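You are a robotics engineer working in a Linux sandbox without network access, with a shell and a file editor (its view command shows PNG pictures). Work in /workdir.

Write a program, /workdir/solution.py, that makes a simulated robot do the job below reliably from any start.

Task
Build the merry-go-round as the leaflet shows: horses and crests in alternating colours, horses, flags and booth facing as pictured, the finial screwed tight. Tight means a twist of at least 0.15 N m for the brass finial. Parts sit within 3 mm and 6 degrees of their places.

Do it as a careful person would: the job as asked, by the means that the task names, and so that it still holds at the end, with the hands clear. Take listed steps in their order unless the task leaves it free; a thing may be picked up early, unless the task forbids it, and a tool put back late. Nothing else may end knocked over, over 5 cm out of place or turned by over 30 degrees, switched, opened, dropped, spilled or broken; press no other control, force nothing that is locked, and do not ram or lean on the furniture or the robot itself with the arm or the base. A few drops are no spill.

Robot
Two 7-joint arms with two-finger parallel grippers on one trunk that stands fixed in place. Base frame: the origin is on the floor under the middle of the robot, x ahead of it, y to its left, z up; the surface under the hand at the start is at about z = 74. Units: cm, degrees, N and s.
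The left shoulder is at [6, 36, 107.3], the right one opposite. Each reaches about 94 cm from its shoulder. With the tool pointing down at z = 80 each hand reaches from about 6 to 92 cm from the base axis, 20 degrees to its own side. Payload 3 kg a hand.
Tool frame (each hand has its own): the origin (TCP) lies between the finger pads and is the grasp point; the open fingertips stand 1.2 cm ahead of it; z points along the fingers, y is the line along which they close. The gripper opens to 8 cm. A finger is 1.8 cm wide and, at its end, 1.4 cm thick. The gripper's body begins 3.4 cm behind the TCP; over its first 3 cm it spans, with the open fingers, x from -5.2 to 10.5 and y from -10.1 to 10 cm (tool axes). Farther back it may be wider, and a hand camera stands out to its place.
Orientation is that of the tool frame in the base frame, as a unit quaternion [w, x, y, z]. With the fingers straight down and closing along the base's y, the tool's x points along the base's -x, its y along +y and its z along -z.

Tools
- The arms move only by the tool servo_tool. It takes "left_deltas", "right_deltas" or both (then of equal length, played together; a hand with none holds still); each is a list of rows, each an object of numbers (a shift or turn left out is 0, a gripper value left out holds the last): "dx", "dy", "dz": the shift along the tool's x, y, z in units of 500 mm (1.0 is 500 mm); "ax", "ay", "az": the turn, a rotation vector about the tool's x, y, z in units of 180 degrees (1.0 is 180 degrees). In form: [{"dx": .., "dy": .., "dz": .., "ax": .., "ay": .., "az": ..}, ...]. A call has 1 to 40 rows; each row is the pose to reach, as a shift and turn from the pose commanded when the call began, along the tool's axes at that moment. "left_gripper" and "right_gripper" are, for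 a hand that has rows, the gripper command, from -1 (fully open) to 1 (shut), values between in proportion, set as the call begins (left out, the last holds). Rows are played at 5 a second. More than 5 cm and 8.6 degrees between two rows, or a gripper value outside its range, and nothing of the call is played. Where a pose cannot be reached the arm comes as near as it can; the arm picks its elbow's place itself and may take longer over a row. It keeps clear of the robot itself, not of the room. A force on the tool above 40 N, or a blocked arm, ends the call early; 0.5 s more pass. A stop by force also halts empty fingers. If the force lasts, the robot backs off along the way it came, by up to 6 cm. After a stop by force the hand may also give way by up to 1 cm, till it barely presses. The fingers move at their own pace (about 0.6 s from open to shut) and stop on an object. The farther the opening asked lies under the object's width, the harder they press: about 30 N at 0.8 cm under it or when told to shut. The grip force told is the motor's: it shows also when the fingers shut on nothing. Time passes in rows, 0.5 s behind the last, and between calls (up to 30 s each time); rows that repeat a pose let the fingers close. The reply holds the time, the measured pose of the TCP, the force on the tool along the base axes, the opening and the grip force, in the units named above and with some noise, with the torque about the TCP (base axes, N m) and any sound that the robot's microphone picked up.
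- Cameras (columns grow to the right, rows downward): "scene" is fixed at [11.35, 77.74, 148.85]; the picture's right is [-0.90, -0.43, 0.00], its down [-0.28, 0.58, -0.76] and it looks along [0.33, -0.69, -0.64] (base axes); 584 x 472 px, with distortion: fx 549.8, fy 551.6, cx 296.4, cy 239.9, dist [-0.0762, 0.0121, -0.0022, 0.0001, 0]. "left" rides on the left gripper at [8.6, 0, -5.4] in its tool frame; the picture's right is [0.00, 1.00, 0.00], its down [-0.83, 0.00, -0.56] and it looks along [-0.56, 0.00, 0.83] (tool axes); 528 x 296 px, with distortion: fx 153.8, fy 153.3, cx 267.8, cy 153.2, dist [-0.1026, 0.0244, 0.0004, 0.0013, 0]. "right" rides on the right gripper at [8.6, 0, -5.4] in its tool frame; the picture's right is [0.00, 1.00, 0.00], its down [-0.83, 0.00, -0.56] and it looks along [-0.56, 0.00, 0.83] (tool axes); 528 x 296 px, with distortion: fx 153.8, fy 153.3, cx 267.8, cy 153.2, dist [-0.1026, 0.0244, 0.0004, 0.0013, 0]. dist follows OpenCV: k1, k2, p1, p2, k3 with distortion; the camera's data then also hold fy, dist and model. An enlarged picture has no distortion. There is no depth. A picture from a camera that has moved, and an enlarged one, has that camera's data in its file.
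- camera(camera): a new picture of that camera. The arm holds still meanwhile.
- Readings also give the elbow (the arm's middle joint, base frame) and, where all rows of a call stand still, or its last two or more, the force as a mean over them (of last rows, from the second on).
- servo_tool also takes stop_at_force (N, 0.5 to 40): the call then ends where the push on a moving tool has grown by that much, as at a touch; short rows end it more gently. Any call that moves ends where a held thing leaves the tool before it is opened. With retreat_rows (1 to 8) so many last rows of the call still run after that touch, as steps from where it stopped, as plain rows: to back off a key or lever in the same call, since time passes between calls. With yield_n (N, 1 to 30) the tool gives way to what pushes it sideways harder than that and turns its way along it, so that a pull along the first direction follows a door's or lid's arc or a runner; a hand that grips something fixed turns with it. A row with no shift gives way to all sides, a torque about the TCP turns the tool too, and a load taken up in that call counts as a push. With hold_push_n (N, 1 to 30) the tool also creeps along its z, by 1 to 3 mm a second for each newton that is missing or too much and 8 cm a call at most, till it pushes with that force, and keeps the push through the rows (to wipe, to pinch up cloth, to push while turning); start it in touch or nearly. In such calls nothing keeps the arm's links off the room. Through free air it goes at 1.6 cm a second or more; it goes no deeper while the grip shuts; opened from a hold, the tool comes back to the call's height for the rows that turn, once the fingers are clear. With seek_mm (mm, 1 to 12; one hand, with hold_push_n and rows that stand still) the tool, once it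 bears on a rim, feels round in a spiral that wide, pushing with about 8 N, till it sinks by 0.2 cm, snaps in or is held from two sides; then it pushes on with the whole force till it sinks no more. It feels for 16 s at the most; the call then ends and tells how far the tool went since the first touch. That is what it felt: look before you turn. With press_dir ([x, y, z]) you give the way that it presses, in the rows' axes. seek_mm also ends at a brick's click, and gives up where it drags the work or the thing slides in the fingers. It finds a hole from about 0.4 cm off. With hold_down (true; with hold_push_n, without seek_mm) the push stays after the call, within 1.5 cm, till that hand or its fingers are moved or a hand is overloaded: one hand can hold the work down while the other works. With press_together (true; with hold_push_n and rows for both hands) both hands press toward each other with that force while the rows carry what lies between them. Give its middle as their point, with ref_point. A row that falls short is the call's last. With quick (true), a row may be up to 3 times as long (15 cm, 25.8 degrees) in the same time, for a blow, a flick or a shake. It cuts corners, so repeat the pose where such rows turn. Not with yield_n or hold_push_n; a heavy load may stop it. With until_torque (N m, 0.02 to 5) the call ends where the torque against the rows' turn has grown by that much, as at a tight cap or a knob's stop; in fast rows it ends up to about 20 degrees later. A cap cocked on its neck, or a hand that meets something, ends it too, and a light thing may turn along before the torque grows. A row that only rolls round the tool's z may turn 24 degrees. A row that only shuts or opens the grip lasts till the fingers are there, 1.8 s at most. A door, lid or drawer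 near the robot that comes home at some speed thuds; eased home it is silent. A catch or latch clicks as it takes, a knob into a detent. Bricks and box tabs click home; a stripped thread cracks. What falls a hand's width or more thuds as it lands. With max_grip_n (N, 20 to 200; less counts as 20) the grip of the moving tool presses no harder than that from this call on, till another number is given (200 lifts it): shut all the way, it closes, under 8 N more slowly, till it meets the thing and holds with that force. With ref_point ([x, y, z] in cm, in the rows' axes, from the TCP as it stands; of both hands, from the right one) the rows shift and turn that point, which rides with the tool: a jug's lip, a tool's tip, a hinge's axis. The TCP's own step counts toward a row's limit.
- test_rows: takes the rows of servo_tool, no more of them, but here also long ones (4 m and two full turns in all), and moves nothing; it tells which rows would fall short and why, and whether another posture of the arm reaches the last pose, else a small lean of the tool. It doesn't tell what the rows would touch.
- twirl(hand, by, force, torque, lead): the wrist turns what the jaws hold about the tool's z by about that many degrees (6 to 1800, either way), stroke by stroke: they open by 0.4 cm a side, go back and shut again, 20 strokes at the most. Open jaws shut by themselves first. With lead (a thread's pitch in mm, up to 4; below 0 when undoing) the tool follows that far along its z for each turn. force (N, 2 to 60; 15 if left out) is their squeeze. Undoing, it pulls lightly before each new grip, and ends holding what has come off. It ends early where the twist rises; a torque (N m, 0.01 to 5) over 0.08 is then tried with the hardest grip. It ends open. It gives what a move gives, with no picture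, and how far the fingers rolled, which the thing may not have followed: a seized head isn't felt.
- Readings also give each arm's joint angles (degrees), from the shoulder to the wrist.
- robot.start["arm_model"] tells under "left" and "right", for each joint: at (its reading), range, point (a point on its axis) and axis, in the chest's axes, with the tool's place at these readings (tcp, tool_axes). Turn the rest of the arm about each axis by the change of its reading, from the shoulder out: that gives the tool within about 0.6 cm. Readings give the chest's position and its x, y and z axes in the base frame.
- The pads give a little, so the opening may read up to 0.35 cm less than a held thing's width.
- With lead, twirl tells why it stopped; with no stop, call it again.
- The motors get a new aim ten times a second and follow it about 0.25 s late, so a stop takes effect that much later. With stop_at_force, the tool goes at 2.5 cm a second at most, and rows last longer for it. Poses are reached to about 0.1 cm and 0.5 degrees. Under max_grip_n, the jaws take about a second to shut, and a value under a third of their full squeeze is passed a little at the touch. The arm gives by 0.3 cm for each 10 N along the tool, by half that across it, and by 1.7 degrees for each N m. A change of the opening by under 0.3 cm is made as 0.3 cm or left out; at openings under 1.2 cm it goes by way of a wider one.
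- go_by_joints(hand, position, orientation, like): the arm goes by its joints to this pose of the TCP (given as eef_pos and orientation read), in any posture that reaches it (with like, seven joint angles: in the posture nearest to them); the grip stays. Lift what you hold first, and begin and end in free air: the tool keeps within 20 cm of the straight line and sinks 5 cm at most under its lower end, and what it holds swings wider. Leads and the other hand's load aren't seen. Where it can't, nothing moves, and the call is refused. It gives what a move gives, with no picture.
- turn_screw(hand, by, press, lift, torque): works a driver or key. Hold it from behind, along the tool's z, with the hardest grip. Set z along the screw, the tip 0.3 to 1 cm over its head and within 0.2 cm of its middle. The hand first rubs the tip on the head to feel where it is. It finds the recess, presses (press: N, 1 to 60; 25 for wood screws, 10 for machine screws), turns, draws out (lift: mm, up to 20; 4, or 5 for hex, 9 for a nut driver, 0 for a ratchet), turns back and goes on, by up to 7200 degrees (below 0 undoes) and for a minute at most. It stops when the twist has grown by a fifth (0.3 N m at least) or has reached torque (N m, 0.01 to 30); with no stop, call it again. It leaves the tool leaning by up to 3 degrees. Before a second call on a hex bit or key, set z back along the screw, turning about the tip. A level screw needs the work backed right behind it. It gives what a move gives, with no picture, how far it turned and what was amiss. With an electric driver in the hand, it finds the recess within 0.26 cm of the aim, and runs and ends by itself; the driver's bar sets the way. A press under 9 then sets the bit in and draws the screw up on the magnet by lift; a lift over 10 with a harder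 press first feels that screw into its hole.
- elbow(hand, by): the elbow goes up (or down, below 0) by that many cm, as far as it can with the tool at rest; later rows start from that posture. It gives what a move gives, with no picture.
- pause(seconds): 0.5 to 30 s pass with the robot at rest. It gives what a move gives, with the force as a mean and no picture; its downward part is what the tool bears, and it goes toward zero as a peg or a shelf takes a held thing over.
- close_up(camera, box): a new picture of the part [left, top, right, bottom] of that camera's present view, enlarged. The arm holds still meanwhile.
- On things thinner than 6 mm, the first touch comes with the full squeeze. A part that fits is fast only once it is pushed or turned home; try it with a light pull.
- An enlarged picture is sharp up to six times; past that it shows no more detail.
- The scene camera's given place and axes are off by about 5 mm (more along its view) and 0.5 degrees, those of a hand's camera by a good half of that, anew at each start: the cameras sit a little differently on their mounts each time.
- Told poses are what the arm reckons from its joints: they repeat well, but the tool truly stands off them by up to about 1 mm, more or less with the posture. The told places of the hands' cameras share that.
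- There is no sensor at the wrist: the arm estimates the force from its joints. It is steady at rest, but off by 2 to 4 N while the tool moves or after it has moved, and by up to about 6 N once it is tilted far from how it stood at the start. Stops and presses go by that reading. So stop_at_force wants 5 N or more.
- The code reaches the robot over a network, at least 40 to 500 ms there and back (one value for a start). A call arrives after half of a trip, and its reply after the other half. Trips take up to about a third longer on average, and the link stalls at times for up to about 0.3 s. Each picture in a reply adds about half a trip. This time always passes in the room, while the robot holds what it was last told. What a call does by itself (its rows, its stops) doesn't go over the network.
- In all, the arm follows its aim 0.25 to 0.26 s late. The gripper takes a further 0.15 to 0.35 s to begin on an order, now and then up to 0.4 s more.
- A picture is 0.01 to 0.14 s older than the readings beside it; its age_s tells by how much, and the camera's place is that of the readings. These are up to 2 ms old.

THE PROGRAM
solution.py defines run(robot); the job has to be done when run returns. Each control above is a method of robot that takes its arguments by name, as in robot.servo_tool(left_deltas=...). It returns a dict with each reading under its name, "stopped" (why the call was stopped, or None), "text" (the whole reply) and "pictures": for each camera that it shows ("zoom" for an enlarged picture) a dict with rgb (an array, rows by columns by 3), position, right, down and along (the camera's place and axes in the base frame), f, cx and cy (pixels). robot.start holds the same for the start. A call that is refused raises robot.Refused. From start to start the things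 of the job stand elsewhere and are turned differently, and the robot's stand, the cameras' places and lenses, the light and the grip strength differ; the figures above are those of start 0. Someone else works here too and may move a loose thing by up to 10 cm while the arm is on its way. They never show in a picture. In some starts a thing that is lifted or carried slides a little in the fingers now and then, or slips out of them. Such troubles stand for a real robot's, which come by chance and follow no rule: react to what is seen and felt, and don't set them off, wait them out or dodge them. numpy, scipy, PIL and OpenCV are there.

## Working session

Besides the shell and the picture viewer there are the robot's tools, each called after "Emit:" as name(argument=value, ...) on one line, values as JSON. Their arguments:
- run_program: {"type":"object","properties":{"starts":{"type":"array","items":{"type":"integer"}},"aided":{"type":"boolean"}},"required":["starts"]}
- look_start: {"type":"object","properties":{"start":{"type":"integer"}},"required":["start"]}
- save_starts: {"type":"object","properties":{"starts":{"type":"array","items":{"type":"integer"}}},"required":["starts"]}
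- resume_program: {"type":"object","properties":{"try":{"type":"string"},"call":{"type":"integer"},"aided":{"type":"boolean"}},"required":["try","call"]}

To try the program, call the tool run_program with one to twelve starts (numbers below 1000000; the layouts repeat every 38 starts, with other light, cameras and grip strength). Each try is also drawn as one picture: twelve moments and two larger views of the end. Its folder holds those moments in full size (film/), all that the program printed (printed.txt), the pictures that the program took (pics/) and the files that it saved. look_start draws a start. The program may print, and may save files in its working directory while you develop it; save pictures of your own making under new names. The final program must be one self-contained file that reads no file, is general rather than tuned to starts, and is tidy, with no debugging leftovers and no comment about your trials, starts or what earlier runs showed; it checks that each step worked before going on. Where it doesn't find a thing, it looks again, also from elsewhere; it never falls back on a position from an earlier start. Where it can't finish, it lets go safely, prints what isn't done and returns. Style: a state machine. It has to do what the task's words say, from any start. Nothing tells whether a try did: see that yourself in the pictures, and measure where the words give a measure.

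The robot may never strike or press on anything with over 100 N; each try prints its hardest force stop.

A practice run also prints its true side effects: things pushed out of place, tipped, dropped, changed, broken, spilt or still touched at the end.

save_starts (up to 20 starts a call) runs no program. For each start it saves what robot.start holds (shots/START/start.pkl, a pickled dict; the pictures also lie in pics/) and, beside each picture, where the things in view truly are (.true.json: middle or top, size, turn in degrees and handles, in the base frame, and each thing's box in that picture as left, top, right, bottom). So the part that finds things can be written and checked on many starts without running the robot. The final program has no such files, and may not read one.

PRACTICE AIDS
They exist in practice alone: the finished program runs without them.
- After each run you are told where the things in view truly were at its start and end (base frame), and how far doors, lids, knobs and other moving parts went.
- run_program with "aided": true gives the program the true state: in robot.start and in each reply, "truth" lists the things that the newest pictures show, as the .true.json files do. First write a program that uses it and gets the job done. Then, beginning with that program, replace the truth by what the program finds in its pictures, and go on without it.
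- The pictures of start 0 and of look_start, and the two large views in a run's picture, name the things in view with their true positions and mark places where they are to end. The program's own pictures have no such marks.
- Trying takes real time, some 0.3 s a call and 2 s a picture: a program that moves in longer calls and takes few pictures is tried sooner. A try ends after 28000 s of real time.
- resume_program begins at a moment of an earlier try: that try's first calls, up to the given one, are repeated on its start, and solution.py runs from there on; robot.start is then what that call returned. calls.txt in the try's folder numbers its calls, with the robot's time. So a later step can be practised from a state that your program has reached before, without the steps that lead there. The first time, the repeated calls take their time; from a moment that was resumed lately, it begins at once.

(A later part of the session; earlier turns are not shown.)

```bash
cd /workdir && wc -l src/*.py dev/tail.py && cat src/00_head.py src/10_geo.py src/15_parts.py
```

```text
    20 src/00_head.py
   225 src/10_geo.py
   203 src/15_parts.py
   302 src/20_fit.py
   199 src/30_arm.py
   250 src/40_world.py
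   335 src/50_plan.py
   486 src/60_job.py
    96 dev/tail.py
  2116 total
"""Builds the toy merry-go-round of the leaflet with two arms and their hand cameras.

Every part has a small model. Parts are found by colour, and their poses are measured by fitting
the models' edges to enlarged pictures: before each grasp, in the hand over the seat, and again
once let go. A state machine takes the parts to their seats in the leaflet's order.

Lengths are in cm and angles in degrees. A pose is a 4 x 4 matrix. A part's frame has its origin
in the middle of its underside, with z up and x to the right as one looks at its front.
"""
from contextlib import suppress
from dataclasses import dataclass, field, replace
from enum import Enum, auto
from functools import cached_property, lru_cache
from itertools import islice, product

import cv2
import numpy as np
from scipy.ndimage import gaussian_filter1d, maximum_filter
from scipy.spatial import Delaunay, cKDTree
from scipy.spatial.transform import Rotation


# ---------------------------------------------------------------- poses

def shift(x=0.0, y=0.0, z=0.0):
    pose = np.eye(4)
    pose[:3, 3] = x, y, z
    return pose


def turn(x=0.0, y=0.0, z=0.0):
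    """The turn by a rotation vector in degrees."""
    pose = np.eye(4)
    pose[:3, :3] = cv2.Rodrigues(np.radians([x, y, z], dtype=float))[0]
    return pose


def twist(six):
    return shift(*six[:3]) @ turn(*six[3:])


def untwist(pose):
    return np.r_[pose[:3, 3], Rotation.from_matrix(pose[:3, :3]).as_rotvec(degrees=True)]


def inv(pose):
    return np.linalg.inv(pose)


def carry(pose, points):
    return np.asarray(points, float) @ pose[:3, :3].T + pose[:3, 3]


def standing(x, y, z, yaw=0.0):
    return shift(x, y, z) @ turn(z=yaw)


def raised(pose, by):
    return shift(z=by) @ pose


def yaw_of(pose):
    return float(np.degrees(np.arctan2(pose[1, 0], pose[0, 0])))


def tilt_of(pose):
    return float(np.degrees(np.arccos(np.clip(pose[2, 2], -1, 1))))


def apart(pose, other):
    """The distance and the angle between two poses."""
    step = untwist(inv(pose) @ other)
    return norm(step[:3]), norm(step[3:])


def near(pose, other, distance, angle):
    return bool(np.all(np.array(apart(pose, other)) <= (distance, angle)))


def wrap(angle, period=360.0):
    return (angle + period / 2) % period - period / 2


def norm(vector):
    return float(np.linalg.norm(vector))


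def unit(vectors):
    return vectors / np.maximum(np.linalg.norm(vectors, axis=-1, keepdims=True), 1e-12)


def grid(*axes):
    return np.stack(np.meshgrid(*axes, indexing="ij"), -1).reshape(-1, len(axes)).astype(float)


# ---------------------------------------------------------------- shapes

# Hues as log(red / green), log(blue / green); thin or blurred patches look paler.
PAINTS = {
    "red": [(0.45, 0.0), (0.62, -0.2), (0.75, 0.0), (1.0, 0.0)], "orange": [(0.45, -0.72), (0.55, -1.0)],
    "yellow": [(0.17, -0.58), (0.23, -0.8), (0.24, -1.05)], "green": [(-0.26, -0.47)],
    "teal": [(-0.25, -0.06), (-0.55, -0.02), (-0.85, 0.0)], "blue": [(-0.08, 0.22), (-0.25, 0.42), (-0.5, 0.58)],
    "brown": [(0.4, -0.42)], "wood": [(0.145, -0.275), (0.08, -0.16)], "grey": [(0.0, -0.02)],
}
PAINT = {name: number for number, name in enumerate(PAINTS)}


class Shape:
    """Triangles that hide what is behind them, and the edges and dabs of paint that may show.

    An edge has two ends, the normals of the two faces at it, and a weight for the case that both
    faces are seen; on the outline of the shape it always counts in full.
    """

    def __init__(self, triangles=(), ends=(), normals=(), crease=(), dabs=(), paints=()):
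        self.triangles = np.reshape(triangles, (-1, 3, 3)).astype(float)
        self.ends = np.reshape(ends, (-1, 2, 3)).astype(float)
        self.normals = np.reshape(normals, (-1, 2, 3)).astype(float)
        self.crease = np.array(crease, float)
        self.dabs = np.reshape(dabs, (-1, 3)).astype(float)
        self.paints = np.array(paints, int)

    def __add__(self, other):
        return joined([self, other])

    def at(self, pose):
        return Shape(carry(pose, self.triangles), carry(pose, self.ends),
                     self.normals @ pose[:3, :3].T, self.crease, carry(pose, self.dabs), self.paints)

    def lowest(self, pose):
        return float(carry(pose, self.triangles)[..., 2].min())

    @cached_property
    def skin(self):
        """Points all over the surface, about half a centimetre apart."""
        points = [np.zeros((0, 3))]
        for a, b, c in self.triangles:
            count = int(max(norm(b - a), norm(c - a), norm(c - b)) / 0.3) + 1
            shares = grid(*[np.linspace(0, 1, count + 1)] * 2)
            points.append(a + shares[shares.sum(1) < 1.001] @ np.array([b - a, c - a]))
        points = np.concatenate(points)
        points = points[np.argsort(-np.linalg.norm(points - points.mean(0), axis=1))]
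        return points[np.unique(np.floor(points / 0.45 + 0.3), axis=0, return_index=True)[1]]

    @cached_property
    def middle(self):
        corners = self.triangles.reshape(-1, 3)
        return (corners.min(0) + corners.max(0)) / 2

    @cached_property
    def radius(self):
        return float(np.linalg.norm(self.triangles - self.middle, axis=2).max())


def joined(shapes):
    shapes = [Shape(), *shapes]
    return Shape(*(np.concatenate([getattr(shape, key) for shape in shapes])
                   for key in ("triangles", "ends", "normals", "crease", "dabs", "paints")))


def sixfold(shape):
    return joined(shape.at(turn(z=60 * k)) for k in range(6))


def ring(radius, count=48, start=0.0):
    angles = np.radians(start + np.arange(count) * 360 / count)
    return radius * np.c_[np.cos(angles), np.sin(angles)]


def hexagon(across_flats):
    """With corners on the y axis."""
    return ring(across_flats / np.sqrt(3), 6, 30)


def rectangle(x0, x1, y0, y1):
    return np.array([[x0, y0], [x1, y0], [x1, y1], [x0, y1]], float)


def centred(width, depth):
    return rectangle(-width / 2, width / 2, -depth / 2, depth / 2)


def mirrored(right_half):
    return [*right_half, *((-x, z) for x, z in reversed(right_half) if x)]


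def filled(outline, z):
    corners = outline[Delaunay(outline, qhull_options="QJ").simplices]
    contour = outline.astype(np.float32)
    corners = corners[[cv2.pointPolygonTest(contour, tuple(c.mean(0)), False) > 0 for c in corners]]
    return np.concatenate([corners, np.full((len(corners), 3, 1), z)], axis=2)


def loft(*levels, crease=1.0):
    """A body through anticlockwise outlines at rising heights, given as (outline, z)."""
    rings = np.array([np.c_[outline, np.full(len(outline), z)] for outline, z in levels])
    after = np.roll(rings, -1, axis=1)
    sides = unit(np.cross(after[1:] - rings[:-1], rings[1:] - after[:-1]))
    up = np.broadcast_to([0.0, 0.0, 1.0], rings[:1].shape)
    bands = np.concatenate([-up, sides, up])
    ends = np.concatenate([np.stack([rings, after], 2), np.stack([rings[:-1], rings[1:]], 2)])
    normals = np.concatenate([np.stack([bands[:-1], bands[1:]], 2),
                              np.stack([np.roll(sides, 1, axis=1), sides], 2)]).reshape(-1, 2, 3)
    triangles = [np.stack([rings[:-1], after[:-1], after[1:]], 2).reshape(-1, 3, 3),
                 np.stack([rings[:-1], after[1:], rings[1:]], 2).reshape(-1, 3, 3),
                 filled(*levels[0]), filled(*levels[-1])]
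    sharp = (normals[:, 0] * normals[:, 1]).sum(1) < 0.85
    return Shape(np.concatenate(triangles), ends, normals, sharp * crease)


def prism(outline, z0, z1, crease=1.0):
    return loft((outline, z0), (outline, z1), crease=crease)


def lathe(*profile, count=32, crease=1.0):
    return loft(*((ring(radius, count), z) for radius, z in profile), crease=crease)


def line(outline, z=0.0, closed=True):
    """A line drawn on a face that looks up."""
    points = np.c_[outline, np.full(len(outline), z)]
    ends = np.stack([points, np.roll(points, -1, axis=0)], 1)[:None if closed else -1]
    return Shape((), ends, np.broadcast_to([0.0, 0.0, 1.0], ends.shape), np.ones(len(ends)))


def dabs(paint, places, z=0.0):
    return Shape(dabs=np.c_[places, np.full(len(places), z)], paints=[PAINT[paint]] * len(places))


def cut_out(outline, thickness, face):
    """A flat upright piece with an outline in x and z, painted alike on both faces."""
    front = face.at(shift(z=thickness / 2))
    body = prism(np.array(outline, float), -thickness / 2, thickness / 2)
    return (body + front + front.at(np.diag([1.0, 1.0, -1.0, 1.0]))).at(turn(x=90))


def socket(length, width, height, wall=0.32, bevel=0.125):
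    """Four walls round an opening of that length and width, bevelled on the inside."""
    def wall_piece(span, inner):
        section = np.array([[inner, 0], [inner + wall, 0], [inner + wall, height],
                            [inner + bevel, height], [inner, height - bevel]])
        return prism(section, -span / 2, span / 2, crease=0.5).at(turn(x=90))

    side, end = wall_piece(length + 2 * wall, width / 2), wall_piece(width, length / 2)
    return side.at(turn(z=90)) + side.at(turn(z=-90)) + end + end.at(turn(z=180))


# ---------------------------------------------------------------- the parts

def pointing_down(x, y, z, yaw=0.0, lean=0.0):
    """The tool at a point, its camera towards -x at yaw 0; a lean lowers the camera."""
    return standing(x, y, z, yaw) @ turn(y=180 - lean)


@dataclass
class Grip:
    """The tool's pose in a part's frame. A loose grip serves only to stand the part up."""
    pose: np.ndarray
    width: float
    cost: float
    loose: bool


def grips(point, width, yaws, leans=(0,), backs=(0.0,), loose=False):
    """Grips with the pads' middle at a point, or drawn back from it to keep off the table."""
    return [Grip(pointing_down(*point, yaw, lean) @ shift(z=-0.4 - back), width,
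                 abs(lean) / 40 + 2 * back, loose) for yaw, lean, back in product(yaws, leans, backs)]


def lengthwise(length):
    """Loose grips on both ends of a part that lies on its side."""
    return [Grip(turn(x=-90) @ grip.pose, length, grip.cost, True)
            for grip in grips((0, -length / 2, 0), length, BY_FACES, (-40, -20, 0, 20))]


@dataclass(eq=False)
class Kind:
    """What is known of a sort of thing before it is seen."""
    name: str
    shape: Shape
    period: float = 360.0        # the turn after which it looks the same
    grips: list = field(default_factory=list)
    entry: float = 0.0           # how far above its seat it comes free
    holder: "Kind" = None
    falls: bool = False          # whether it can lie on its side
    doubts: tuple = (0,)         # turns after which it looks nearly the same
    marks: tuple = tuple(PAINTS)  # the paints by which it is looked for

    def rests(self):
        """Its poses at rest with its middle over the origin, the upright one first."""
        poses = [turn(x=tilt) @ shift(*-self.shape.middle) for tilt in (0, 88)[:1 + self.falls]]
        return [raised(pose, -self.shape.lowest(pose)) for pose in poses]

    def alike(self, pose):
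        return [pose @ turn(z=angle) for angle in np.arange(0, 360, self.period)]

    def mistakable(self, pose):
        poses = [pose @ turn(z=angle) for angle in self.doubts]
        return [raised(other, self.shape.lowest(pose) - self.shape.lowest(other)) for other in poses]


def plinth_shape():
    peg = loft((hexagon(2.0), 2.2), (hexagon(2.0), 5.6), (hexagon(1.7), 5.8), crease=0.4)
    sockets = [socket(2.66, 2.06, 0.98).at(BOOTH_SEAT)] + [socket(2.44, 0.44, 0.98).at(s) for s in FLAG_SEATS]
    lawn = [p for p in grid(np.linspace(-7, 7, 6), np.linspace(-7.5, 6.5, 6)) if norm(p) > 5]
    return (prism(rectangle(-8.48, 8.48, -11.48, 8.07), 0, 1.6, crease=0.5) + peg + joined(sockets)
            + lathe((4.23, 1.6), (4.23, 2.2), count=48) + dabs("wood", ring(3.2, 12), 2.2)
            + dabs("green", lawn + [(-2.8, -10.5), (-2.8, -9)], 1.6))


def disc_shape(radius, thickness, hub_radius, height, hole, paint, socket_shape):
    return (lathe((radius, 0), (radius, thickness), count=72) + sixfold(socket_shape)
            + lathe((hub_radius, thickness), (hub_radius, height)) + line(hexagon(hole), height)
            + dabs(paint, ring(hub_radius - 0.3, 12), height)
            + dabs(paint, ring(hub_radius, 12), (thickness + height) / 2)
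            + dabs("wood", np.r_[ring(3.5, 6), ring(radius - 1, 6)], thickness))


def canopy_shape():
    slope = shift(5.8, 0, 0.4) @ turn(y=25.5)
    seam = line([(0, 0), (-4.85, 0)], closed=False).at(slope)
    stripe = dabs("red", [(-0.8, 0), (-2.5, 0)]).at(turn(z=15) @ slope)
    return (lathe((5.8, 0), (5.8, 0.4), (1.4, 2.5), (1.4, 3.5), count=48) + line(ring(0.36, 12), 3.5)
            + sixfold(seam + seam.at(turn(z=30)) + stripe) + dabs("red", ring(0.9, 6), 3.5)
            + sixfold(dabs("grey", [(-0.8, 0), (-2.5, 0)]).at(turn(z=45) @ slope)))


def column_shape():
    head = loft((hexagon(1.6), 6.4), (hexagon(1.6), 7.7), (hexagon(1.25), 7.9), crease=0.6)
    bands = [lathe((1.71, z - 0.18), (1.71, z + 0.18)) for z in (2.0, 3.9, 5.8)]
    return (lathe((1.7, 0), (1.7, 6.4)) + head + joined(bands)
            + lathe((0.3, 7.9), (0.3, 11.0), (0.18, 11.1), count=12, crease=0)
            + joined(dabs("yellow", ring(1.7, 12), z) for z in (1.0, 2.95, 4.85))
            + dabs("yellow", ring(1.35, 6), 6.4))


def horse_shape(coat):
    outline = [
        (-0.45, 0), (0.45, 0), (0.6, 0.15), (0.6, 0.96), (0.3, 0.96), (0.3, 2.88), (0.97, 3.03),
        (1.75, 2.8), (1.63, 2.1), (1.94, 2.05), (2.07, 3.05), (1.42, 3.3), (1.48, 3.66),
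        (1.79, 4.51), (2.21, 4.31), (2.43, 4.6), (1.58, 5.6), (1.48, 5.27), (1.34, 5.29),
        (0.87, 4.21), (0.3, 4.34), (0.3, 7.8), (-0.3, 7.8), (-0.3, 4.34), (-0.8, 4.25),
        (-1.38, 3.93), (-1.39, 4.01), (-1.95, 4.01), (-2.29, 3.23), (-2.09, 2.85), (-1.51, 3.51),
        (-1.38, 3.25), (-1.67, 2.35), (-2.29, 1.79), (-2.07, 1.55), (-1.35, 2.08), (-0.72, 2.96),
        (-0.3, 2.89), (-0.3, 0.96), (-0.6, 0.96), (-0.6, 0.15)]
    hide = [(-1.0, 3.7), (-1.1, 3.2), (-1.3, 2.6), (-0.6, 3.25), (0, 3.1), (0.6, 3.25), (1.0, 3.5),
            (1.1, 3.9), (1.4, 4.4), (1.6, 4.8)]
    return cut_out(outline, 0.6, dabs(coat, hide) + dabs("yellow", [(0, z) for z in (2.1, 5.0, 5.7, 6.4, 7.1)]))


def crest_shape(paint):
    outline = mirrored([(0.85, 0), (1.0, 0.15), (1.0, 0.75), (3.2, 0.75), (3.2, 1.85), (3.07, 2.2),
                        (2.8, 2.42), (2.4, 2.5), (2.0, 2.42), (1.72, 2.25), (1.45, 2.67),
                        (1.03, 2.96), (0.55, 3.14), (0, 3.2)])
    oval = line(ring(1, 16) * (0.9, 0.76) + (0, 2.0)) + line([(-3.2, 0.96), (3.2, 0.96)], closed=False)
    ground = mirrored([(2.9, 1.2), (2.2, 1.2), (1.3, 1.17), (2.4, 2.1), (1.3, 2.2), (0.9, 2.7)])
    return cut_out(outline, 0.4, oval + dabs(paint, ground))


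def flag_shape():
    outline = [(-1.1, 0), (1.1, 0), (1.2, 0.1), (1.2, 0.94), (-0.4, 0.94), (-0.4, 5.2), (2.1, 6.1),
               (-0.4, 7.0), (-0.4, 7.2), (-0.9, 7.2), (-0.9, 0.94), (-1.2, 0.94), (-1.2, 0.1)]
    return cut_out(outline, 0.4, line([(-0.4, 5.2), (-0.4, 7.0)], closed=False)
                   + dabs("orange", [(0, 5.7), (0, 6.1), (0, 6.5), (0.6, 6.1), (1.2, 6.1)])
                   + dabs("yellow", [(-0.65, z) for z in (2, 3.5, 5, 6.5)]))


def booth_shape():
    body = prism(centred(2.6, 2.0), 0, 3.75) + loft((centred(3.0, 2.4), 3.75), (centred(1.2, 0.02), 4.75), crease=0.6)
    pane = grid((-0.5, 0, 0.5), (2.1, 2.4, 2.7))
    window = line(rectangle(-0.8, 0.8, 1.85, 2.95), 1) + dabs("blue", pane, 1)
    walls = dabs("grey", pane, -1) + dabs("grey", [(0, 1)], 1) + joined(
        dabs("grey", pane[::2], side).at(turn(y=90)) for side in (-1.3, 1.3))
    return (body + (window + walls).at(turn(x=90))
            + dabs("red", grid((-1.05, 0, 1.05), (-0.6, 0, 0.6)), 4.25) + dabs("red", centred(2.7, 2.05), 3.92))


def finial_shape():
    return (lathe((0.9, 0), (0.9, 0.9), count=24) + lathe((1.29, 0.9), (1.29, 1.9), count=24)
            + lathe((1.1, 1.9), (0.89, 2.3), (0.6, 2.53), (0.3, 2.62), count=24, crease=0.5)
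            + lathe((0.3, 2.62), (0.3, 2.93), (0.08, 3.32), count=12, crease=0)
            + dabs("yellow", ring(0.9, 6), 0.4) + dabs("yellow", ring(1.29, 8), 1.4)
            + dabs("yellow", ring(0.89, 6), 2.3))


def mat_shape():
    inside, outside = np.linspace(-12, 12, 5), np.linspace(-10, 10, 3)
    return (prism(centred(MAT_SIDE, MAT_SIDE), 0, MAT_HEIGHT, crease=0.3) + dabs("grey", grid(inside, inside), MAT_HEIGHT)
            + dabs("wood", np.r_[grid((-15.5, 15.5), outside), grid(outside, (-15.5, 15.5))]))


def leaflet_shape():
    plan = rectangle(9.4, 15.3, 1.3, 8.0)
    sheet = (prism(rectangle(-21, 21, 0, 29.7), -0.3, 0, crease=0.3) + line(plan)
             + dabs("green", [(12.3, 1.9), (14.6, 2), (-3, 2.4), (-17.5, 21.5), (-13.5, 21)])
             + dabs("grey", grid((-19.5, -10, 4.5, 19), (2, 6, 12))))
    return sheet.at(shift(z=0.7) @ turn(x=60)) + dabs("wood", grid(np.linspace(-18, 18, 7), (-2.5,)))


MAT_SIDE, MAT_HEIGHT = 27.6, 0.7
BOOTH_SEAT = shift(-6.2, -9.3, 1.6)
FLAG_SEATS = shift(0.8, -9.9, 1.6), shift(6.0, -9.9, 1.6)
HORSE_SEATS = [turn(z=60 * k) @ shift(0, -5.4, 0.6) for k in range(6)]
CREST_SEATS = [turn(z=60 * k) @ shift(0, -6.8, 0.5) for k in range(6)]
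ALL_ROUND, BY_FLATS, BY_ENDS, BY_FACES = range(0, 360, 15), range(30, 360, 60), (90, 270), (0, 180)
SLANTS = (*range(-65, -25, 5), *range(25, 70, 5))

MAT = Kind("mat", mat_shape(), 90)
LEAFLET = Kind("leaflet", leaflet_shape())
HORSE_HOLDER = Kind("horse holder", socket(1.24, 0.64, 0.9), 180)
CREST_HOLDER = Kind("crest holder", socket(2.04, 0.44, 0.7), 180)
FLAG_HOLDER = Kind("flag holder", socket(2.44, 0.44, 0.9), 180)
PLINTH = Kind("plinth", plinth_shape(), grips=grips((0, 0, 4.2), 2.0, BY_FLATS))
PLATFORM = Kind("platform", disc_shape(7.6, 0.6, 1.8, 2.2, 2.04, "red", HORSE_HOLDER.shape.at(HORSE_SEATS[0])),
                60, grips((0, 0, 1.7), 3.6, ALL_ROUND), entry=3.6)
DECK = Kind("upper deck", disc_shape(8.0, 0.5, 1.7, 1.6, 1.64, "yellow", CREST_HOLDER.shape.at(CREST_SEATS[0])),
            60, grips((0, 0, 1.55), 3.4, ALL_ROUND), entry=4.7)
CANOPY = Kind("canopy", canopy_shape(), 60, grips((0, 0, 3.4), 2.8, ALL_ROUND), entry=4.2)
COLUMN = Kind("column", column_shape(), 60,
              grips((0, 0, 7.6), 1.6, BY_FLATS) + grips((0, 0, 5.0), 3.4, ALL_ROUND, (45, 50, 55), loose=True),
              entry=1.4, falls=True, doubts=(0, 15, 30, 45))
HORSES = [Kind(f"{name} horse", horse_shape(coat),
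               grips=grips((0, 0, 6.85), 0.6, BY_ENDS) + grips((0, 0, 6.9), 0.6, BY_ENDS, SLANTS, (0, 0.7)),
               entry=0.9, holder=HORSE_HOLDER, falls=True, doubts=(0, 180))
          for name, coat in (("white", "grey"), ("brown", "brown"))]
CRESTS = [Kind(f"{paint} crest", crest_shape(paint), 180,
               grips((0, 0, 2.2), 0.4, BY_FACES) + grips((0, 0, 1.6), 6.4, BY_ENDS, loose=True)
               + grips((0, 0, 1.5), 6.4, BY_ENDS, SLANTS, (0.8,), loose=True),
               entry=0.7, holder=CREST_HOLDER, falls=True) for paint in ("blue", "teal")]
FINIAL = Kind("finial", finial_shape(), 30,
              grips((0, 0, 1.45), 2.58, range(0, 360, 30)) + lengthwise(3.3)
              + grips((0, 0, 1.45), 2.58, BY_ENDS, (-90, *SLANTS, 90), (0, 0.2), loose=True), entry=0.7, falls=True)
BOOTH = Kind("booth", booth_shape(),
             grips=grips((0, 0, 2.3), 2.6, BY_ENDS, (0, *SLANTS), (0, 0.3))
             + grips((0, 0, 2.3), 2.0, BY_FACES, (0, *SLANTS), (0, 0.3)) + lengthwise(4.8),
             entry=1.0, falls=True, doubts=(0, 90, 180, 270), marks=("red",))
FLAG = Kind("flag", flag_shape(), grips=grips((-0.65, 0, 3.5), 0.5, BY_ENDS, SLANTS, (0, 0.4, 0.8)),
            entry=1.0, holder=FLAG_HOLDER, falls=True, doubts=(0, 180))

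DISCS = PLATFORM, DECK, CANOPY

# The kinds of one form, with their number, by the side of the plinth on which they are laid out.
KIT = {"left": [([MAT], 1), ([PLATFORM], 1), ([CANOPY], 1), (HORSES, 6)],
       "right": [([MAT], 1), ([DECK], 1), ([COLUMN], 1), (CRESTS, 6), ([FLAG], 2), ([BOOTH], 1), ([FINIAL], 1)]}


def family_of(kind):
    return next((kinds for kinds in (HORSES, CRESTS) if kind in kinds), [kind])
```

```bash
cd /workdir && cat src/20_fit.py
```

```text
# ---------------------------------------------------------------- pictures

FAINT_EDGE = 0.025


def hues(rgb):
    log = np.log(rgb.astype(np.float32) + 8)
    return log[..., ::2] - log[..., 1:2]


class View:
    """A picture with its lens, the pose of the hand that took it, and the camera's mount."""

    def __init__(self, picture, tool, mount, gap, cast=(0.0, 0.0)):
        self.rgb = np.ascontiguousarray(picture["rgb"])
        self.tool, self.mount, self.gap, self.cast = tool, mount, gap, np.float32(cast)
        self.focal = np.array([picture["f"], picture.get("fy", picture["f"])], float)
        self.centre = np.array([picture["cx"], picture["cy"]], float) - 0.5
        self.dist = np.array(picture.get("dist", np.zeros(5)), float)
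        self.size = np.array(self.rgb.shape[1::-1])

    @property
    def camera(self):
        return self.tool @ self.mount

    @cached_property
    def log(self):
        return np.log(cv2.GaussianBlur(self.rgb.astype(np.float32), (0, 0), 0.6) + 20)

    @cached_property
    def pyramid(self):
        """At halving sizes: two channels for the way that edges run, then one for each paint."""
        smooth = cv2.GaussianBlur(self.log, (0, 0), 0.6)
        grey = smooth.mean(2, keepdims=True)
        smooth = np.concatenate([grey, 1.7 * (smooth - grey)], axis=2)
        gx, gy = (cv2.Sobel(smooth, -1, *order, scale=0.125) for order in ((1, 0), (0, 1)))
        xx, xy, yy = (gx * gx).sum(2), (gx * gy).sum(2), (gy * gy).sum(2)
        edges = np.stack([xx - yy, 2 * xy], -1) / (xx + yy + 2 * FAINT_EDGE ** 2)[..., None]
        hue = hues(cv2.GaussianBlur(self.rgb, (0, 0), 0.7)) - self.cast
        off = np.stack([np.min([((hue - np.float32(h)) ** 2).sum(2) for h in samples], axis=0)
                        for samples in PAINTS.values()], -1)
        likeness = np.exp((off.min(2, keepdims=True) - off) / 0.02)
        levels = [np.concatenate([edges, likeness / likeness.sum(2, keepdims=True)], axis=2)]
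        while len(levels) < 6:
            levels.append(cv2.pyrDown(levels[-1]))
        return levels

    def scale(self, point):
        """Pixels for each centimetre at a point."""
        return self.focal[0] / max(norm(carry(inv(self.camera), point)), 1.0)

    def level(self, point, blur):
        return int(np.clip(np.round(np.log2(max(blur * self.scale(point), 1))), 0, 5))

    def feature(self, level, pixels, channels):
        image = self.pyramid[level]
        column, row = np.moveaxis(np.rint(pixels / 2 ** level).astype(int), -1, 0)
        return image[np.clip(row, 0, len(image) - 1), np.clip(column, 0, image.shape[1] - 1), channels]

    def project(self, points):
        in_camera = carry(inv(self.camera), points)
        flat = in_camera[..., :2] / np.maximum(in_camera[..., 2:], 1e-3)
        if self.dist.any():
            k1, k2, p1, p2, _ = self.dist
            x, y = flat[..., 0], flat[..., 1]
            r2 = np.minimum(x * x + y * y, 6.0)
            gain = 1 + k1 * r2 + k2 * r2 * r2
            flat = np.stack([x * gain + 2 * p1 * x * y + p2 * (r2 + 2 * x * x),
                             y * gain + 2 * p2 * x * y + p1 * (r2 + 2 * y * y)], -1)
        return flat * self.focal + self.centre

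    def frames(self, points, margin=3):
        pixels = self.project(points)
        return ((pixels >= margin) & (pixels <= self.size - 1 - margin)).all(-1)

    def shows(self, points, triangles):
        """Which points are in the picture and not behind one of the triangles."""
        shown = self.frames(points)
        if shown.any() and len(triangles):
            to_camera = inv(self.camera)
            shown[shown] = ~hidden(carry(to_camera, points[shown]), carry(to_camera, triangles))
        return shown

    def sample(self, pixels):
        return cv2.remap(self.log, pixels.astype(np.float32), None, cv2.INTER_LINEAR,
                         borderMode=cv2.BORDER_REPLICATE)


def scene_view(picture):
    camera = shift(*picture["position"])
    camera[:3, :3] = Rotation.from_matrix(np.c_[picture["right"], picture["down"], picture["along"]]).as_matrix()
    return View(picture, camera, np.eye(4), None)


def is_low(view):
    """Whether a camera looks so flat over the table that it tells distances badly."""
    return view.camera[2, 2] > -0.6


def rib_shift(before, after, local):
    """By how much the ribs of the finial, held at a pose in the hand, have turned between two views."""
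    angles = np.radians(np.arange(-60, 60, 0.25))
    axis = carry(local, (0, 0, 1.4))
    points = np.array([axis + np.c_[1.27 * np.cos(angles), -1.27 * np.sin(angles), np.full(len(angles), z)]
                       for z in (-0.3, -0.1, 0.1, 0.3)])
    strips = [view.sample(view.project(carry(view.tool, points))).mean((0, 2)) for view in (before, after)]
    first, second = (strip - gaussian_filter1d(strip, 12) for strip in strips)
    return max(range(-8, 25), key=lambda step: first[40:-40] @ np.roll(second, -step)[40:-40]) / 4


def hidden(points, triangles):
    """Which points lie behind a triangle, all given in the camera's frame."""
    flat, corners = points[:, :2] / points[:, 2:], triangles[..., :2] / np.maximum(triangles[..., 2:], 1e-3)
    triangles = triangles[((corners.max(1) >= flat.min(0)) & (corners.min(1) <= flat.max(0))).all(1)]
    planes = np.cross(np.roll(triangles, -1, axis=1), np.roll(triangles, -2, axis=1))
    volume = (triangles[:, 0] * planes[:, 0]).sum(1)
    usable = np.abs(volume) > 1e-6
    planes = (planes[usable] / volume[usable, None, None]).astype(np.float32)
    nearer = (points - 0.06 * unit(points)).astype(np.float32)
    u, v, w = (nearer @ planes[:, k].T for k in range(3))
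    return ((np.minimum(np.minimum(u, v), w) > -1e-6) & (u + v + w > 1)).any(1)


# ---------------------------------------------------------------- fitting shapes to pictures

class Sight:
    """What a view shows of a shape at a pose: spots along its edges, and dabs of its paint."""

    STEP = 0.5

    def __init__(self, shape, pose, view, cover, spacing=4.0):
        self.view, self.pose = view, pose
        ends = carry(pose, shape.ends)
        rays = unit(ends.mean(1) - view.camera[:3, 3])
        facing = (shape.normals @ pose[:3, :3].T * rays[:, None]).sum(2) < 0
        weight = np.where(facing.all(1), shape.crease, facing.any(1))
        length = np.linalg.norm(np.diff(view.project(ends), axis=1)[:, 0], axis=1)
        counts = ((weight > 0) & (length > 0.7)) * np.clip(np.round(length / spacing), 1, 150).astype(int)
        edge = np.repeat(np.arange(len(counts)), counts)
        share = (np.arange(len(edge)) - np.repeat(np.cumsum(counts) - counts, counts) + 0.5) / counts[edge]
        along = ends[edge, 1] - ends[edge, 0]
        points = np.concatenate([ends[edge, 0] + share[:, None] * along, carry(pose, shape.dabs)])
        shown = view.shows(points, np.concatenate([carry(pose, shape.triangles), cover]))
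        on_edge, on_dab = shown[:len(edge)], shown[len(edge):]
        self.spots, self.dabs = points[:len(edge)][on_edge], points[len(edge):][on_dab]
        self.weight = (weight[edge] * np.minimum(length[edge] / counts[edge] / spacing, 1))[on_edge]
        self.paints = shape.paints[on_dab]
        self.pixels = view.project(self.spots)
        self.along = unit(view.project(self.spots + 0.01 * unit(along[on_edge])) - self.pixels)
        self.across = self.along[:, ::-1] * (-1, 1)

    def moves(self, points, poses):
        """How the points' pixels change as the shape takes each of these poses."""
        local = carry(inv(self.pose), points)
        return np.array([self.view.project(carry(pose, local)) for pose in poses]) - self.view.project(points)

    def match(self, nudged, steps, blur):
        """Sums of edge and paint likeness for steps in the parameters that nudge the pose so."""
        view, count = self.view, len(self.spots)
        points = np.concatenate([self.spots, self.dabs])
        if not len(points):
            return np.zeros((2, len(steps)))
        pixels = view.project(points) + np.tensordot(steps, self.moves(points, nudged) / NUDGE, 1)
        level = view.level(points.mean(0), blur)
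        x, y = self.across.T
        edges = (view.feature(level, pixels[:, :count], 0) @ (self.weight * (x * x - y * y))
                 + view.feature(level, pixels[:, :count], 1) @ (self.weight * 2 * x * y))
        paint = view.feature(max(level - 1, 0), pixels[:, count:], 2 + self.paints).sum(1)
        return np.array([edges * max(1, 2 ** level / 2.5), paint])

    def scan(self, reach):
        """Measures how strong an edge runs at each offset across the spots."""
        self.offsets = np.arange(-reach - 3, reach + 3.01, self.STEP)
        across = self.pixels[:, None] + self.offsets[:, None] * self.across[:, None]
        profile = sum(self.view.sample(across + side * self.along[:, None]) for side in (-1.5, 0, 1.5)) / 3
        slope = gaussian_filter1d(profile, 1.0, axis=1, order=1, mode="nearest") / self.STEP
        grey = slope.mean(2, keepdims=True)
        self.strength = np.sqrt(grey[..., 0] ** 2 + 3 * ((slope - grey) ** 2).sum(2))

    def nearest_edges(self, expected, width):
        """For each spot the offset of a clear edge near the expected one, and its clearness."""
        strength = self.strength
        peak = np.zeros(strength.shape, bool)
        peak[:, 1:-1] = (strength[:, 1:-1] > strength[:, :-2]) & (strength[:, 1:-1] >= strength[:, 2:])
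        clear = peak * strength ** 2 / (strength ** 2 + FAINT_EDGE ** 2)
        merit = clear * np.sqrt(strength) / (1 + ((self.offsets - expected[:, None]) / width) ** 2)
        rows, best = np.arange(len(peak)), np.clip(merit.argmax(1), 1, peak.shape[1] - 2)
        low, top, high = (strength[rows, best + k] for k in (-1, 0, 1))
        between = np.clip(0.5 * (low - high) / np.minimum(low - 2 * top + high, -1e-9), -0.5, 0.5)
        return self.offsets[best] + self.STEP * between, clear[rows, best]


NUDGE = 1e-3
RANDOM = np.random.default_rng(0)


@dataclass
class Fit:
    """Parameters that put a shape on its picture, with the shares of edges and paint that agree."""
    values: np.ndarray = None
    edges: float = 0.0
    paint: float = 0.0
    support: float = 0.0
    dabs: int = 0
    pose: np.ndarray = None

    @property
    def merit(self):
        paint = (self.paint * self.dabs + 0.5) / (self.dabs + 1)
        return (self.edges + 0.5 * paint) * self.support / (self.support + 10)

    @property
    def is_sure(self):
        return self.edges > 0.62 and self.merit > 0.9

    @property
    def is_fair(self):
        return self.edges > 0.42 and self.merit > 0.62


def best(fits):
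    return max(fits, key=lambda found: found.merit, default=Fit())


class Problem:
    """Shapes seen in views, as (shape, view, cover), whose poses follow from some parameters."""

    def __init__(self, sightings, poses_for, spread):
        self.sightings, self.poses_for, self.spread = sightings, poses_for, np.array(spread, float)

    def sights(self, values, spacing):
        """Each sight, with its poses for a small change of each parameter."""
        nudged = zip(*(self.poses_for(values + NUDGE * step) for step in np.eye(len(values))))
        return [(Sight(shape, pose, view, cover, spacing), poses)
                for (shape, view, cover), pose, poses in zip(self.sightings, self.poses_for(values), nudged)]

    def best_step(self, values, steps, blur, penalty=0.0):
        sights = self.sights(values, 6.0)
        edges, paint = sum(sight.match(nudged, steps, blur) for sight, nudged in sights)
        scores = (edges / (sum(sight.weight.sum() for sight, _ in sights) + 15)
                  + 0.6 * paint / (sum(len(sight.dabs) for sight, _ in sights) + 3) - penalty)
        return values + steps[scores.argmax()], float(scores.max())

    def search(self, values, spread):
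        """Narrows down on the best match by ever smaller random steps."""
        shape, view, _ = self.sightings[0]
        scale = view.scale(carry(self.poses_for(values)[0], shape.middle))
        spread = np.array(spread, float)
        while True:
            blur = 0.4 * norm(spread * np.repeat([1, np.radians(shape.radius) / 2], 3))
            steps = RANDOM.normal(size=(500, 6)) * spread * (np.arange(500) > 0)[:, None]
            values, _ = self.best_step(values, steps, blur, 0.003 * (((values + steps) / self.spread) ** 2).sum(1))
            spread *= 0.5
            if blur * scale < 2:
                return values

    def adjust(self, values, reaches=(4, 2.5, 2)):
        """Draws the spots onto the edges near them by robust least squares."""
        for reach in reaches:
            sights = [(sight, nudged) for sight, nudged in self.sights(values, 4.0) if len(sight.spots)]
            if not sights:
                return Fit(values)
            slopes = np.concatenate([(s.moves(s.spots, nudged) * s.across).sum(2).T / NUDGE for s, nudged in sights])
            sights = [sight for sight, _ in sights]
            weight = np.concatenate([sight.weight for sight in sights])
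            cuts = np.cumsum([len(sight.spots) for sight in sights])[:-1]
            for sight in sights:
                sight.scan(reach)
            step = np.zeros(len(values))
            for width in reach / 2 * np.linspace(1, 0.5, 5):
                expected = slopes @ step
                offset, clear = np.concatenate(
                    [s.nearest_edges(e, width) for s, e in zip(sights, np.split(expected, cuts))], axis=1)
                trust = 0.5 * weight * clear / (1 + ((offset - expected) / (0.6 * width)) ** 2) ** 2
                step = np.linalg.solve(slopes.T @ (slopes * trust[:, None]) + np.diag(self.spread ** -2),
                                       slopes.T @ (trust * offset) - values / self.spread ** 2)
            values = values + step
        agreeing = (weight * clear * (np.abs(offset - slopes @ step) < 1)).sum()
        paint = np.concatenate([s.view.feature(0, s.view.project(s.dabs), 2 + s.paints) for s in sights])
        return Fit(values, agreeing / weight.sum(), paint.sum() / max(len(paint), 1), weight.sum(), len(paint))


def posing(sightings, pose, spread, frame=None):
    """The problem of one shape's pose, which may be off by a spread in the axes of a frame."""
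    frame = shift(*carry(pose, sightings[0][0].middle)) if frame is None else frame
    local = inv(frame) @ pose
    return Problem(sightings, lambda values: [frame @ twist(values) @ local] * len(sightings), spread)


def fit(sightings, pose, spread, frame=None, tries=2):
    """The best fit from the given pose and from searches round it."""
    if not sightings:
        return Fit()
    problem, start = posing(sightings, pose, spread, frame), np.zeros(6)
    fits = [problem.adjust(start)]
    while len(fits) <= tries and (len(fits) == 1 or max(f.edges for f in fits) < 0.7):
        fits.append(problem.adjust(problem.search(start, problem.spread)))
    found = best(fits)
    found.pose = problem.poses_for(found.values)[0]
    return found
```

```bash
cd /workdir && cat src/30_arm.py
```

```text
# ---------------------------------------------------------------- arms

SIDE = {"left": 1, "right": -1}
MOUNT = shift(8.6, 0, -5.5) @ turn(y=-34.2) @ turn(z=90)
ROW_UNITS = np.array([50.0, 50.0, 50.0, 180.0, 180.0, 180.0])


def finger_boxes(gap):
    """Rounded boxes in the tool's frame, as (pose, half sizes, radius)."""
    pieces = ((0.9, 0.0, 1.42, -0.8, 1.29, 0.45), (1.05, 0.65, 2.15, -2.0, -0.5, 0.2),
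              (1.05, 0.5, 2.75, -3.6, -1.8, 0.2))
    return [(shift(0, side * (gap + y0 + y1) / 2, (z0 + z1) / 2), (x, (y1 - y0) / 2, (z1 - z0) / 2), radius)
            for side in (1, -1) for x, y0, y1, z0, z1, radius in pieces]


PALM = [(shift(z=-5.5), (2.3, 10.2, 2.1), 0.5), (shift(z=-8.25), (3.1, 10.2, 2.25), 0.5),
        (shift(-4.0, 0, -6.05), (1.35, 1.75, 1.95), 0.1)]
BRACKETS = [(shift(9.2, 0, -6.55) @ turn(y=-34.2), (1.15, 1.15, 2.15), 0.1),
            (shift(5.4, 0, -8.3) @ turn(y=-21), (3.0, 0.9, 0.9), 0.1),
            (shift(z=-17), (4.6, 4.6, 7.2), 2.0), (shift(0, 4.5, -13.5), (3.0, 4.5, 2.5), 1.0)]


def box_shape(boxes):
    return joined(prism(centred(2 * x, 2 * y), -z, z).at(pose) for pose, (x, y, z), _ in boxes)


@lru_cache
def hand_triangles(gap):
    return box_shape(finger_boxes(gap) + PALM).triangles


def pad_shape(gap):
    """The finger pads, whose edges show where the camera sits on the hand."""
    arc = ring(0.5, 12)[:4] + (0.4, 0.79)
    pad = prism(np.array(mirrored([(0.9, -0.44), *arc])), -gap / 2 - 0.925, -gap / 2 - 0.012, crease=0)
    seam = line([(0.45, gap / 2 + 0.925), (-0.79, gap / 2 + 0.925)], 0.9, closed=False)
    pad = pad.at(turn(x=90)) + seam.at(turn(y=90))
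    shanks = box_shape([box for box in finger_boxes(gap) if box[0][2, 3] < 0])
    return pad + pad.at(np.diag([1.0, -1.0, 1.0, 1.0])) + Shape(shanks.triangles)


def between(start, end, step, angle, long_way=False):
    """Poses from one to another, easing in and out, no farther apart than a step and an angle."""
    qz, qw = Rotation.from_matrix(end[:3, :3] @ start[:3, :3].T).as_quat()[2:]
    yaw = wrap(np.degrees(2 * np.arctan2(qz, qw)))
    lean = untwist(turn(z=-yaw) @ end @ inv(start))[3:]
    if long_way:
        yaw -= np.copysign(360, yaw)
    travel = end[:3, 3] - start[:3, 3]
    count = int(np.ceil(max(norm(travel) / step, (abs(yaw) + norm(lean)) / angle, 1)))
    speeds = np.r_[0.4, np.ones(count - 1), 0.6] if count > 1 else np.ones(1)
    poses = []
    for share in np.cumsum(speeds) / speeds.sum():
        pose = turn(z=share * yaw) @ turn(*(share * lean)) @ start
        pose[:3, 3] = start[:3, 3] + share * travel
        poses.append(pose)
    return poses


class Chain:
    """An arm's joints, to tell beforehand where it can go."""

    def __init__(self, model, chest):
        self.at, self.range = np.array(model["at"]), np.array(model["range"])
        self.points, self.axes = np.array(model["point"]), unit(np.array(model["axis"]))
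        self.rest = shift(*model["tcp"])
        self.rest[:3, :3] = Rotation.from_matrix(np.array(model["tool_axes"]).T).as_matrix()
        self.chest = chest

    def forward(self, joints):
        """The tool's pose, and a point on each joint's axis with that axis."""
        frame, points, axes = self.chest, [], []
        for point, axis, angle in zip(self.points, self.axes, joints - self.at):
            points.append(carry(frame, point))
            axes.append(frame[:3, :3] @ axis)
            step = turn(*(axis * angle))
            step[:3, 3] = point - step[:3, :3] @ point
            frame = frame @ step
        return frame @ self.rest, np.array(points), np.array(axes)

    def follow(self, pose, joints):
        """The joint angles for a pose that the least motion leads to, or None."""
        low, high = self.range.T
        for _ in range(12):
            tool, points, axes = self.forward(joints)
            error = np.r_[(pose[:3, 3] - tool[:3, 3]) / 30, np.radians(untwist(pose @ inv(tool))[3:])]
            if norm(error) < 0.005:
                return joints
            jacobian = np.c_[np.cross(axes, tool[:3, 3] - points) / 30, axes].T
            for _ in range(2):
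                change = np.degrees(jacobian.T @ np.linalg.solve(jacobian @ jacobian.T + 1e-3 * np.eye(6), error))
                jacobian[:, ((joints <= low) & (change < 0)) | ((joints >= high) & (change > 0))] = 0
            joints = np.clip(joints + np.clip(change, -15, 15), low, high)
        return None

    def strain(self, joints):
        """Grows from zero as joints near their limits or the arm stretches out."""
        slack = np.minimum(joints - self.range[:, 0], self.range[:, 1] - joints)
        slack[3] = min(2 * slack[3], (joints[3] - 30) / 2)
        return float((np.maximum(1 - slack / 20, 0) ** 2).sum())

    def trace(self, poses, joints):
        """The joint angles at each pose of a path, or None if the arm cannot follow it."""
        postures = []
        for pose in poses:
            joints = self.follow(pose, joints)
            if joints is None:
                return None
            postures.append(joints)
        return postures


class Arm:
    """One arm with its gripper and camera."""

    def __init__(self, robot, name, readings):
        self.robot, self.name, self.readings = robot, name, readings
        chest = shift(*readings["chest position"])
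        chest[:3, :3] = np.array(readings["chest axes"]).T
        self.chain = Chain(robot.start["arm_model"][name], chest)
        self.lens = robot.start["pictures"][name]
        self.mount, self.cast = MOUNT, (0.0, 0.0)
        self.aim = self.pose

    def read(self, key):
        return np.array(self.readings[f"{self.name}_{key}"], float)

    @property
    def pose(self):
        pose = shift(*self.read("eef_pos"))
        pose[:3, :3] = Rotation.from_quat(np.roll(self.read("orientation"), -1)).as_matrix()
        return pose

    @property
    def joints(self):
        return self.read("joint angles")

    @property
    def gap(self):
        return float(self.read("finger_gap"))

    def call(self, control, **arguments):
        reply = getattr(self.robot, control)(**arguments)
        self.readings.update(reply)
        return reply

    def act(self, control, **arguments):
        """Calls a control that moves the arm in its own way."""
        reply = self.call(control, hand=self.name, **arguments)
        self.aim = self.pose
        return reply

    def play(self, poses, gap=None, **options):
        """Sends poses as rows, which count from the last aim; tells why it stopped early, if it did."""
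        while poses:
            steps = [untwist(inv(self.aim) @ pose) for pose in poses[:40]]
            count = next((i for i, step in enumerate(steps) if norm(step[3:]) > 165), len(steps))
            options[f"{self.name}_deltas"] = [
                dict(zip(("dx", "dy", "dz", "ax", "ay", "az"), (step / ROW_UNITS).tolist())) for step in steps[:count]]
            if gap is not None:
                options[f"{self.name}_gripper"] = float(np.clip(1 - gap / 4, -1, 1))
            stopped = self.call("servo_tool", **options)["stopped"]
            aim, poses = poses[count - 1], poses[count - 1:] if count < len(poses) else []
            self.aim = aim if not stopped and near(aim, self.pose, 0.12, 0.6) else self.pose
            if stopped or not near(aim, self.pose, 0.8, 4):
                return stopped or "fell short"
        return None

    def move(self, *stops, step=2.0, angle=6.0, **options):
        """Goes straight from stop to stop and comes to rest."""
        poses = [self.aim]
        for stop in stops:
            poses += between(poses[-1], stop, step, angle)
        return self.play(poses[1:] + poses[-1:], **options)

    def set_gap(self, gap, **options):
        return self.play([self.aim] * 3, gap=gap, **options)

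    def view_of(self, picture):
        """The camera's axes are told more finely than the tool's."""
        tool = self.pose
        axes = np.c_[picture["right"], picture["down"], picture["along"]]
        tool[:3, :3] = Rotation.from_matrix(axes @ MOUNT[:3, :3].T).as_matrix()
        return View(picture, tool, self.mount, self.gap, self.cast)

    def look(self):
        return self.view_of(self.call("camera", camera=self.name)["pictures"][self.name])

    def look_closely(self, points, margin=1.15):
        """An enlarged picture that holds these points of the base frame."""
        wide = View(self.lens, self.pose, self.mount, self.gap)
        pixels = np.clip(wide.project(np.reshape(points, (-1, 3))), 0, wide.size)
        low, high = pixels.min(0), pixels.max(0)
        half = wide.size / 2 * np.clip(margin * ((high - low) / wide.size).max(), 1 / 6, 0.8)
        middle = np.clip((low + high) / 2, half, wide.size - half)
        box = np.round(np.r_[middle - half, middle + half]).astype(int).tolist()
        return self.view_of(self.call("close_up", camera=self.name, box=box)["pictures"]["zoom"])
```

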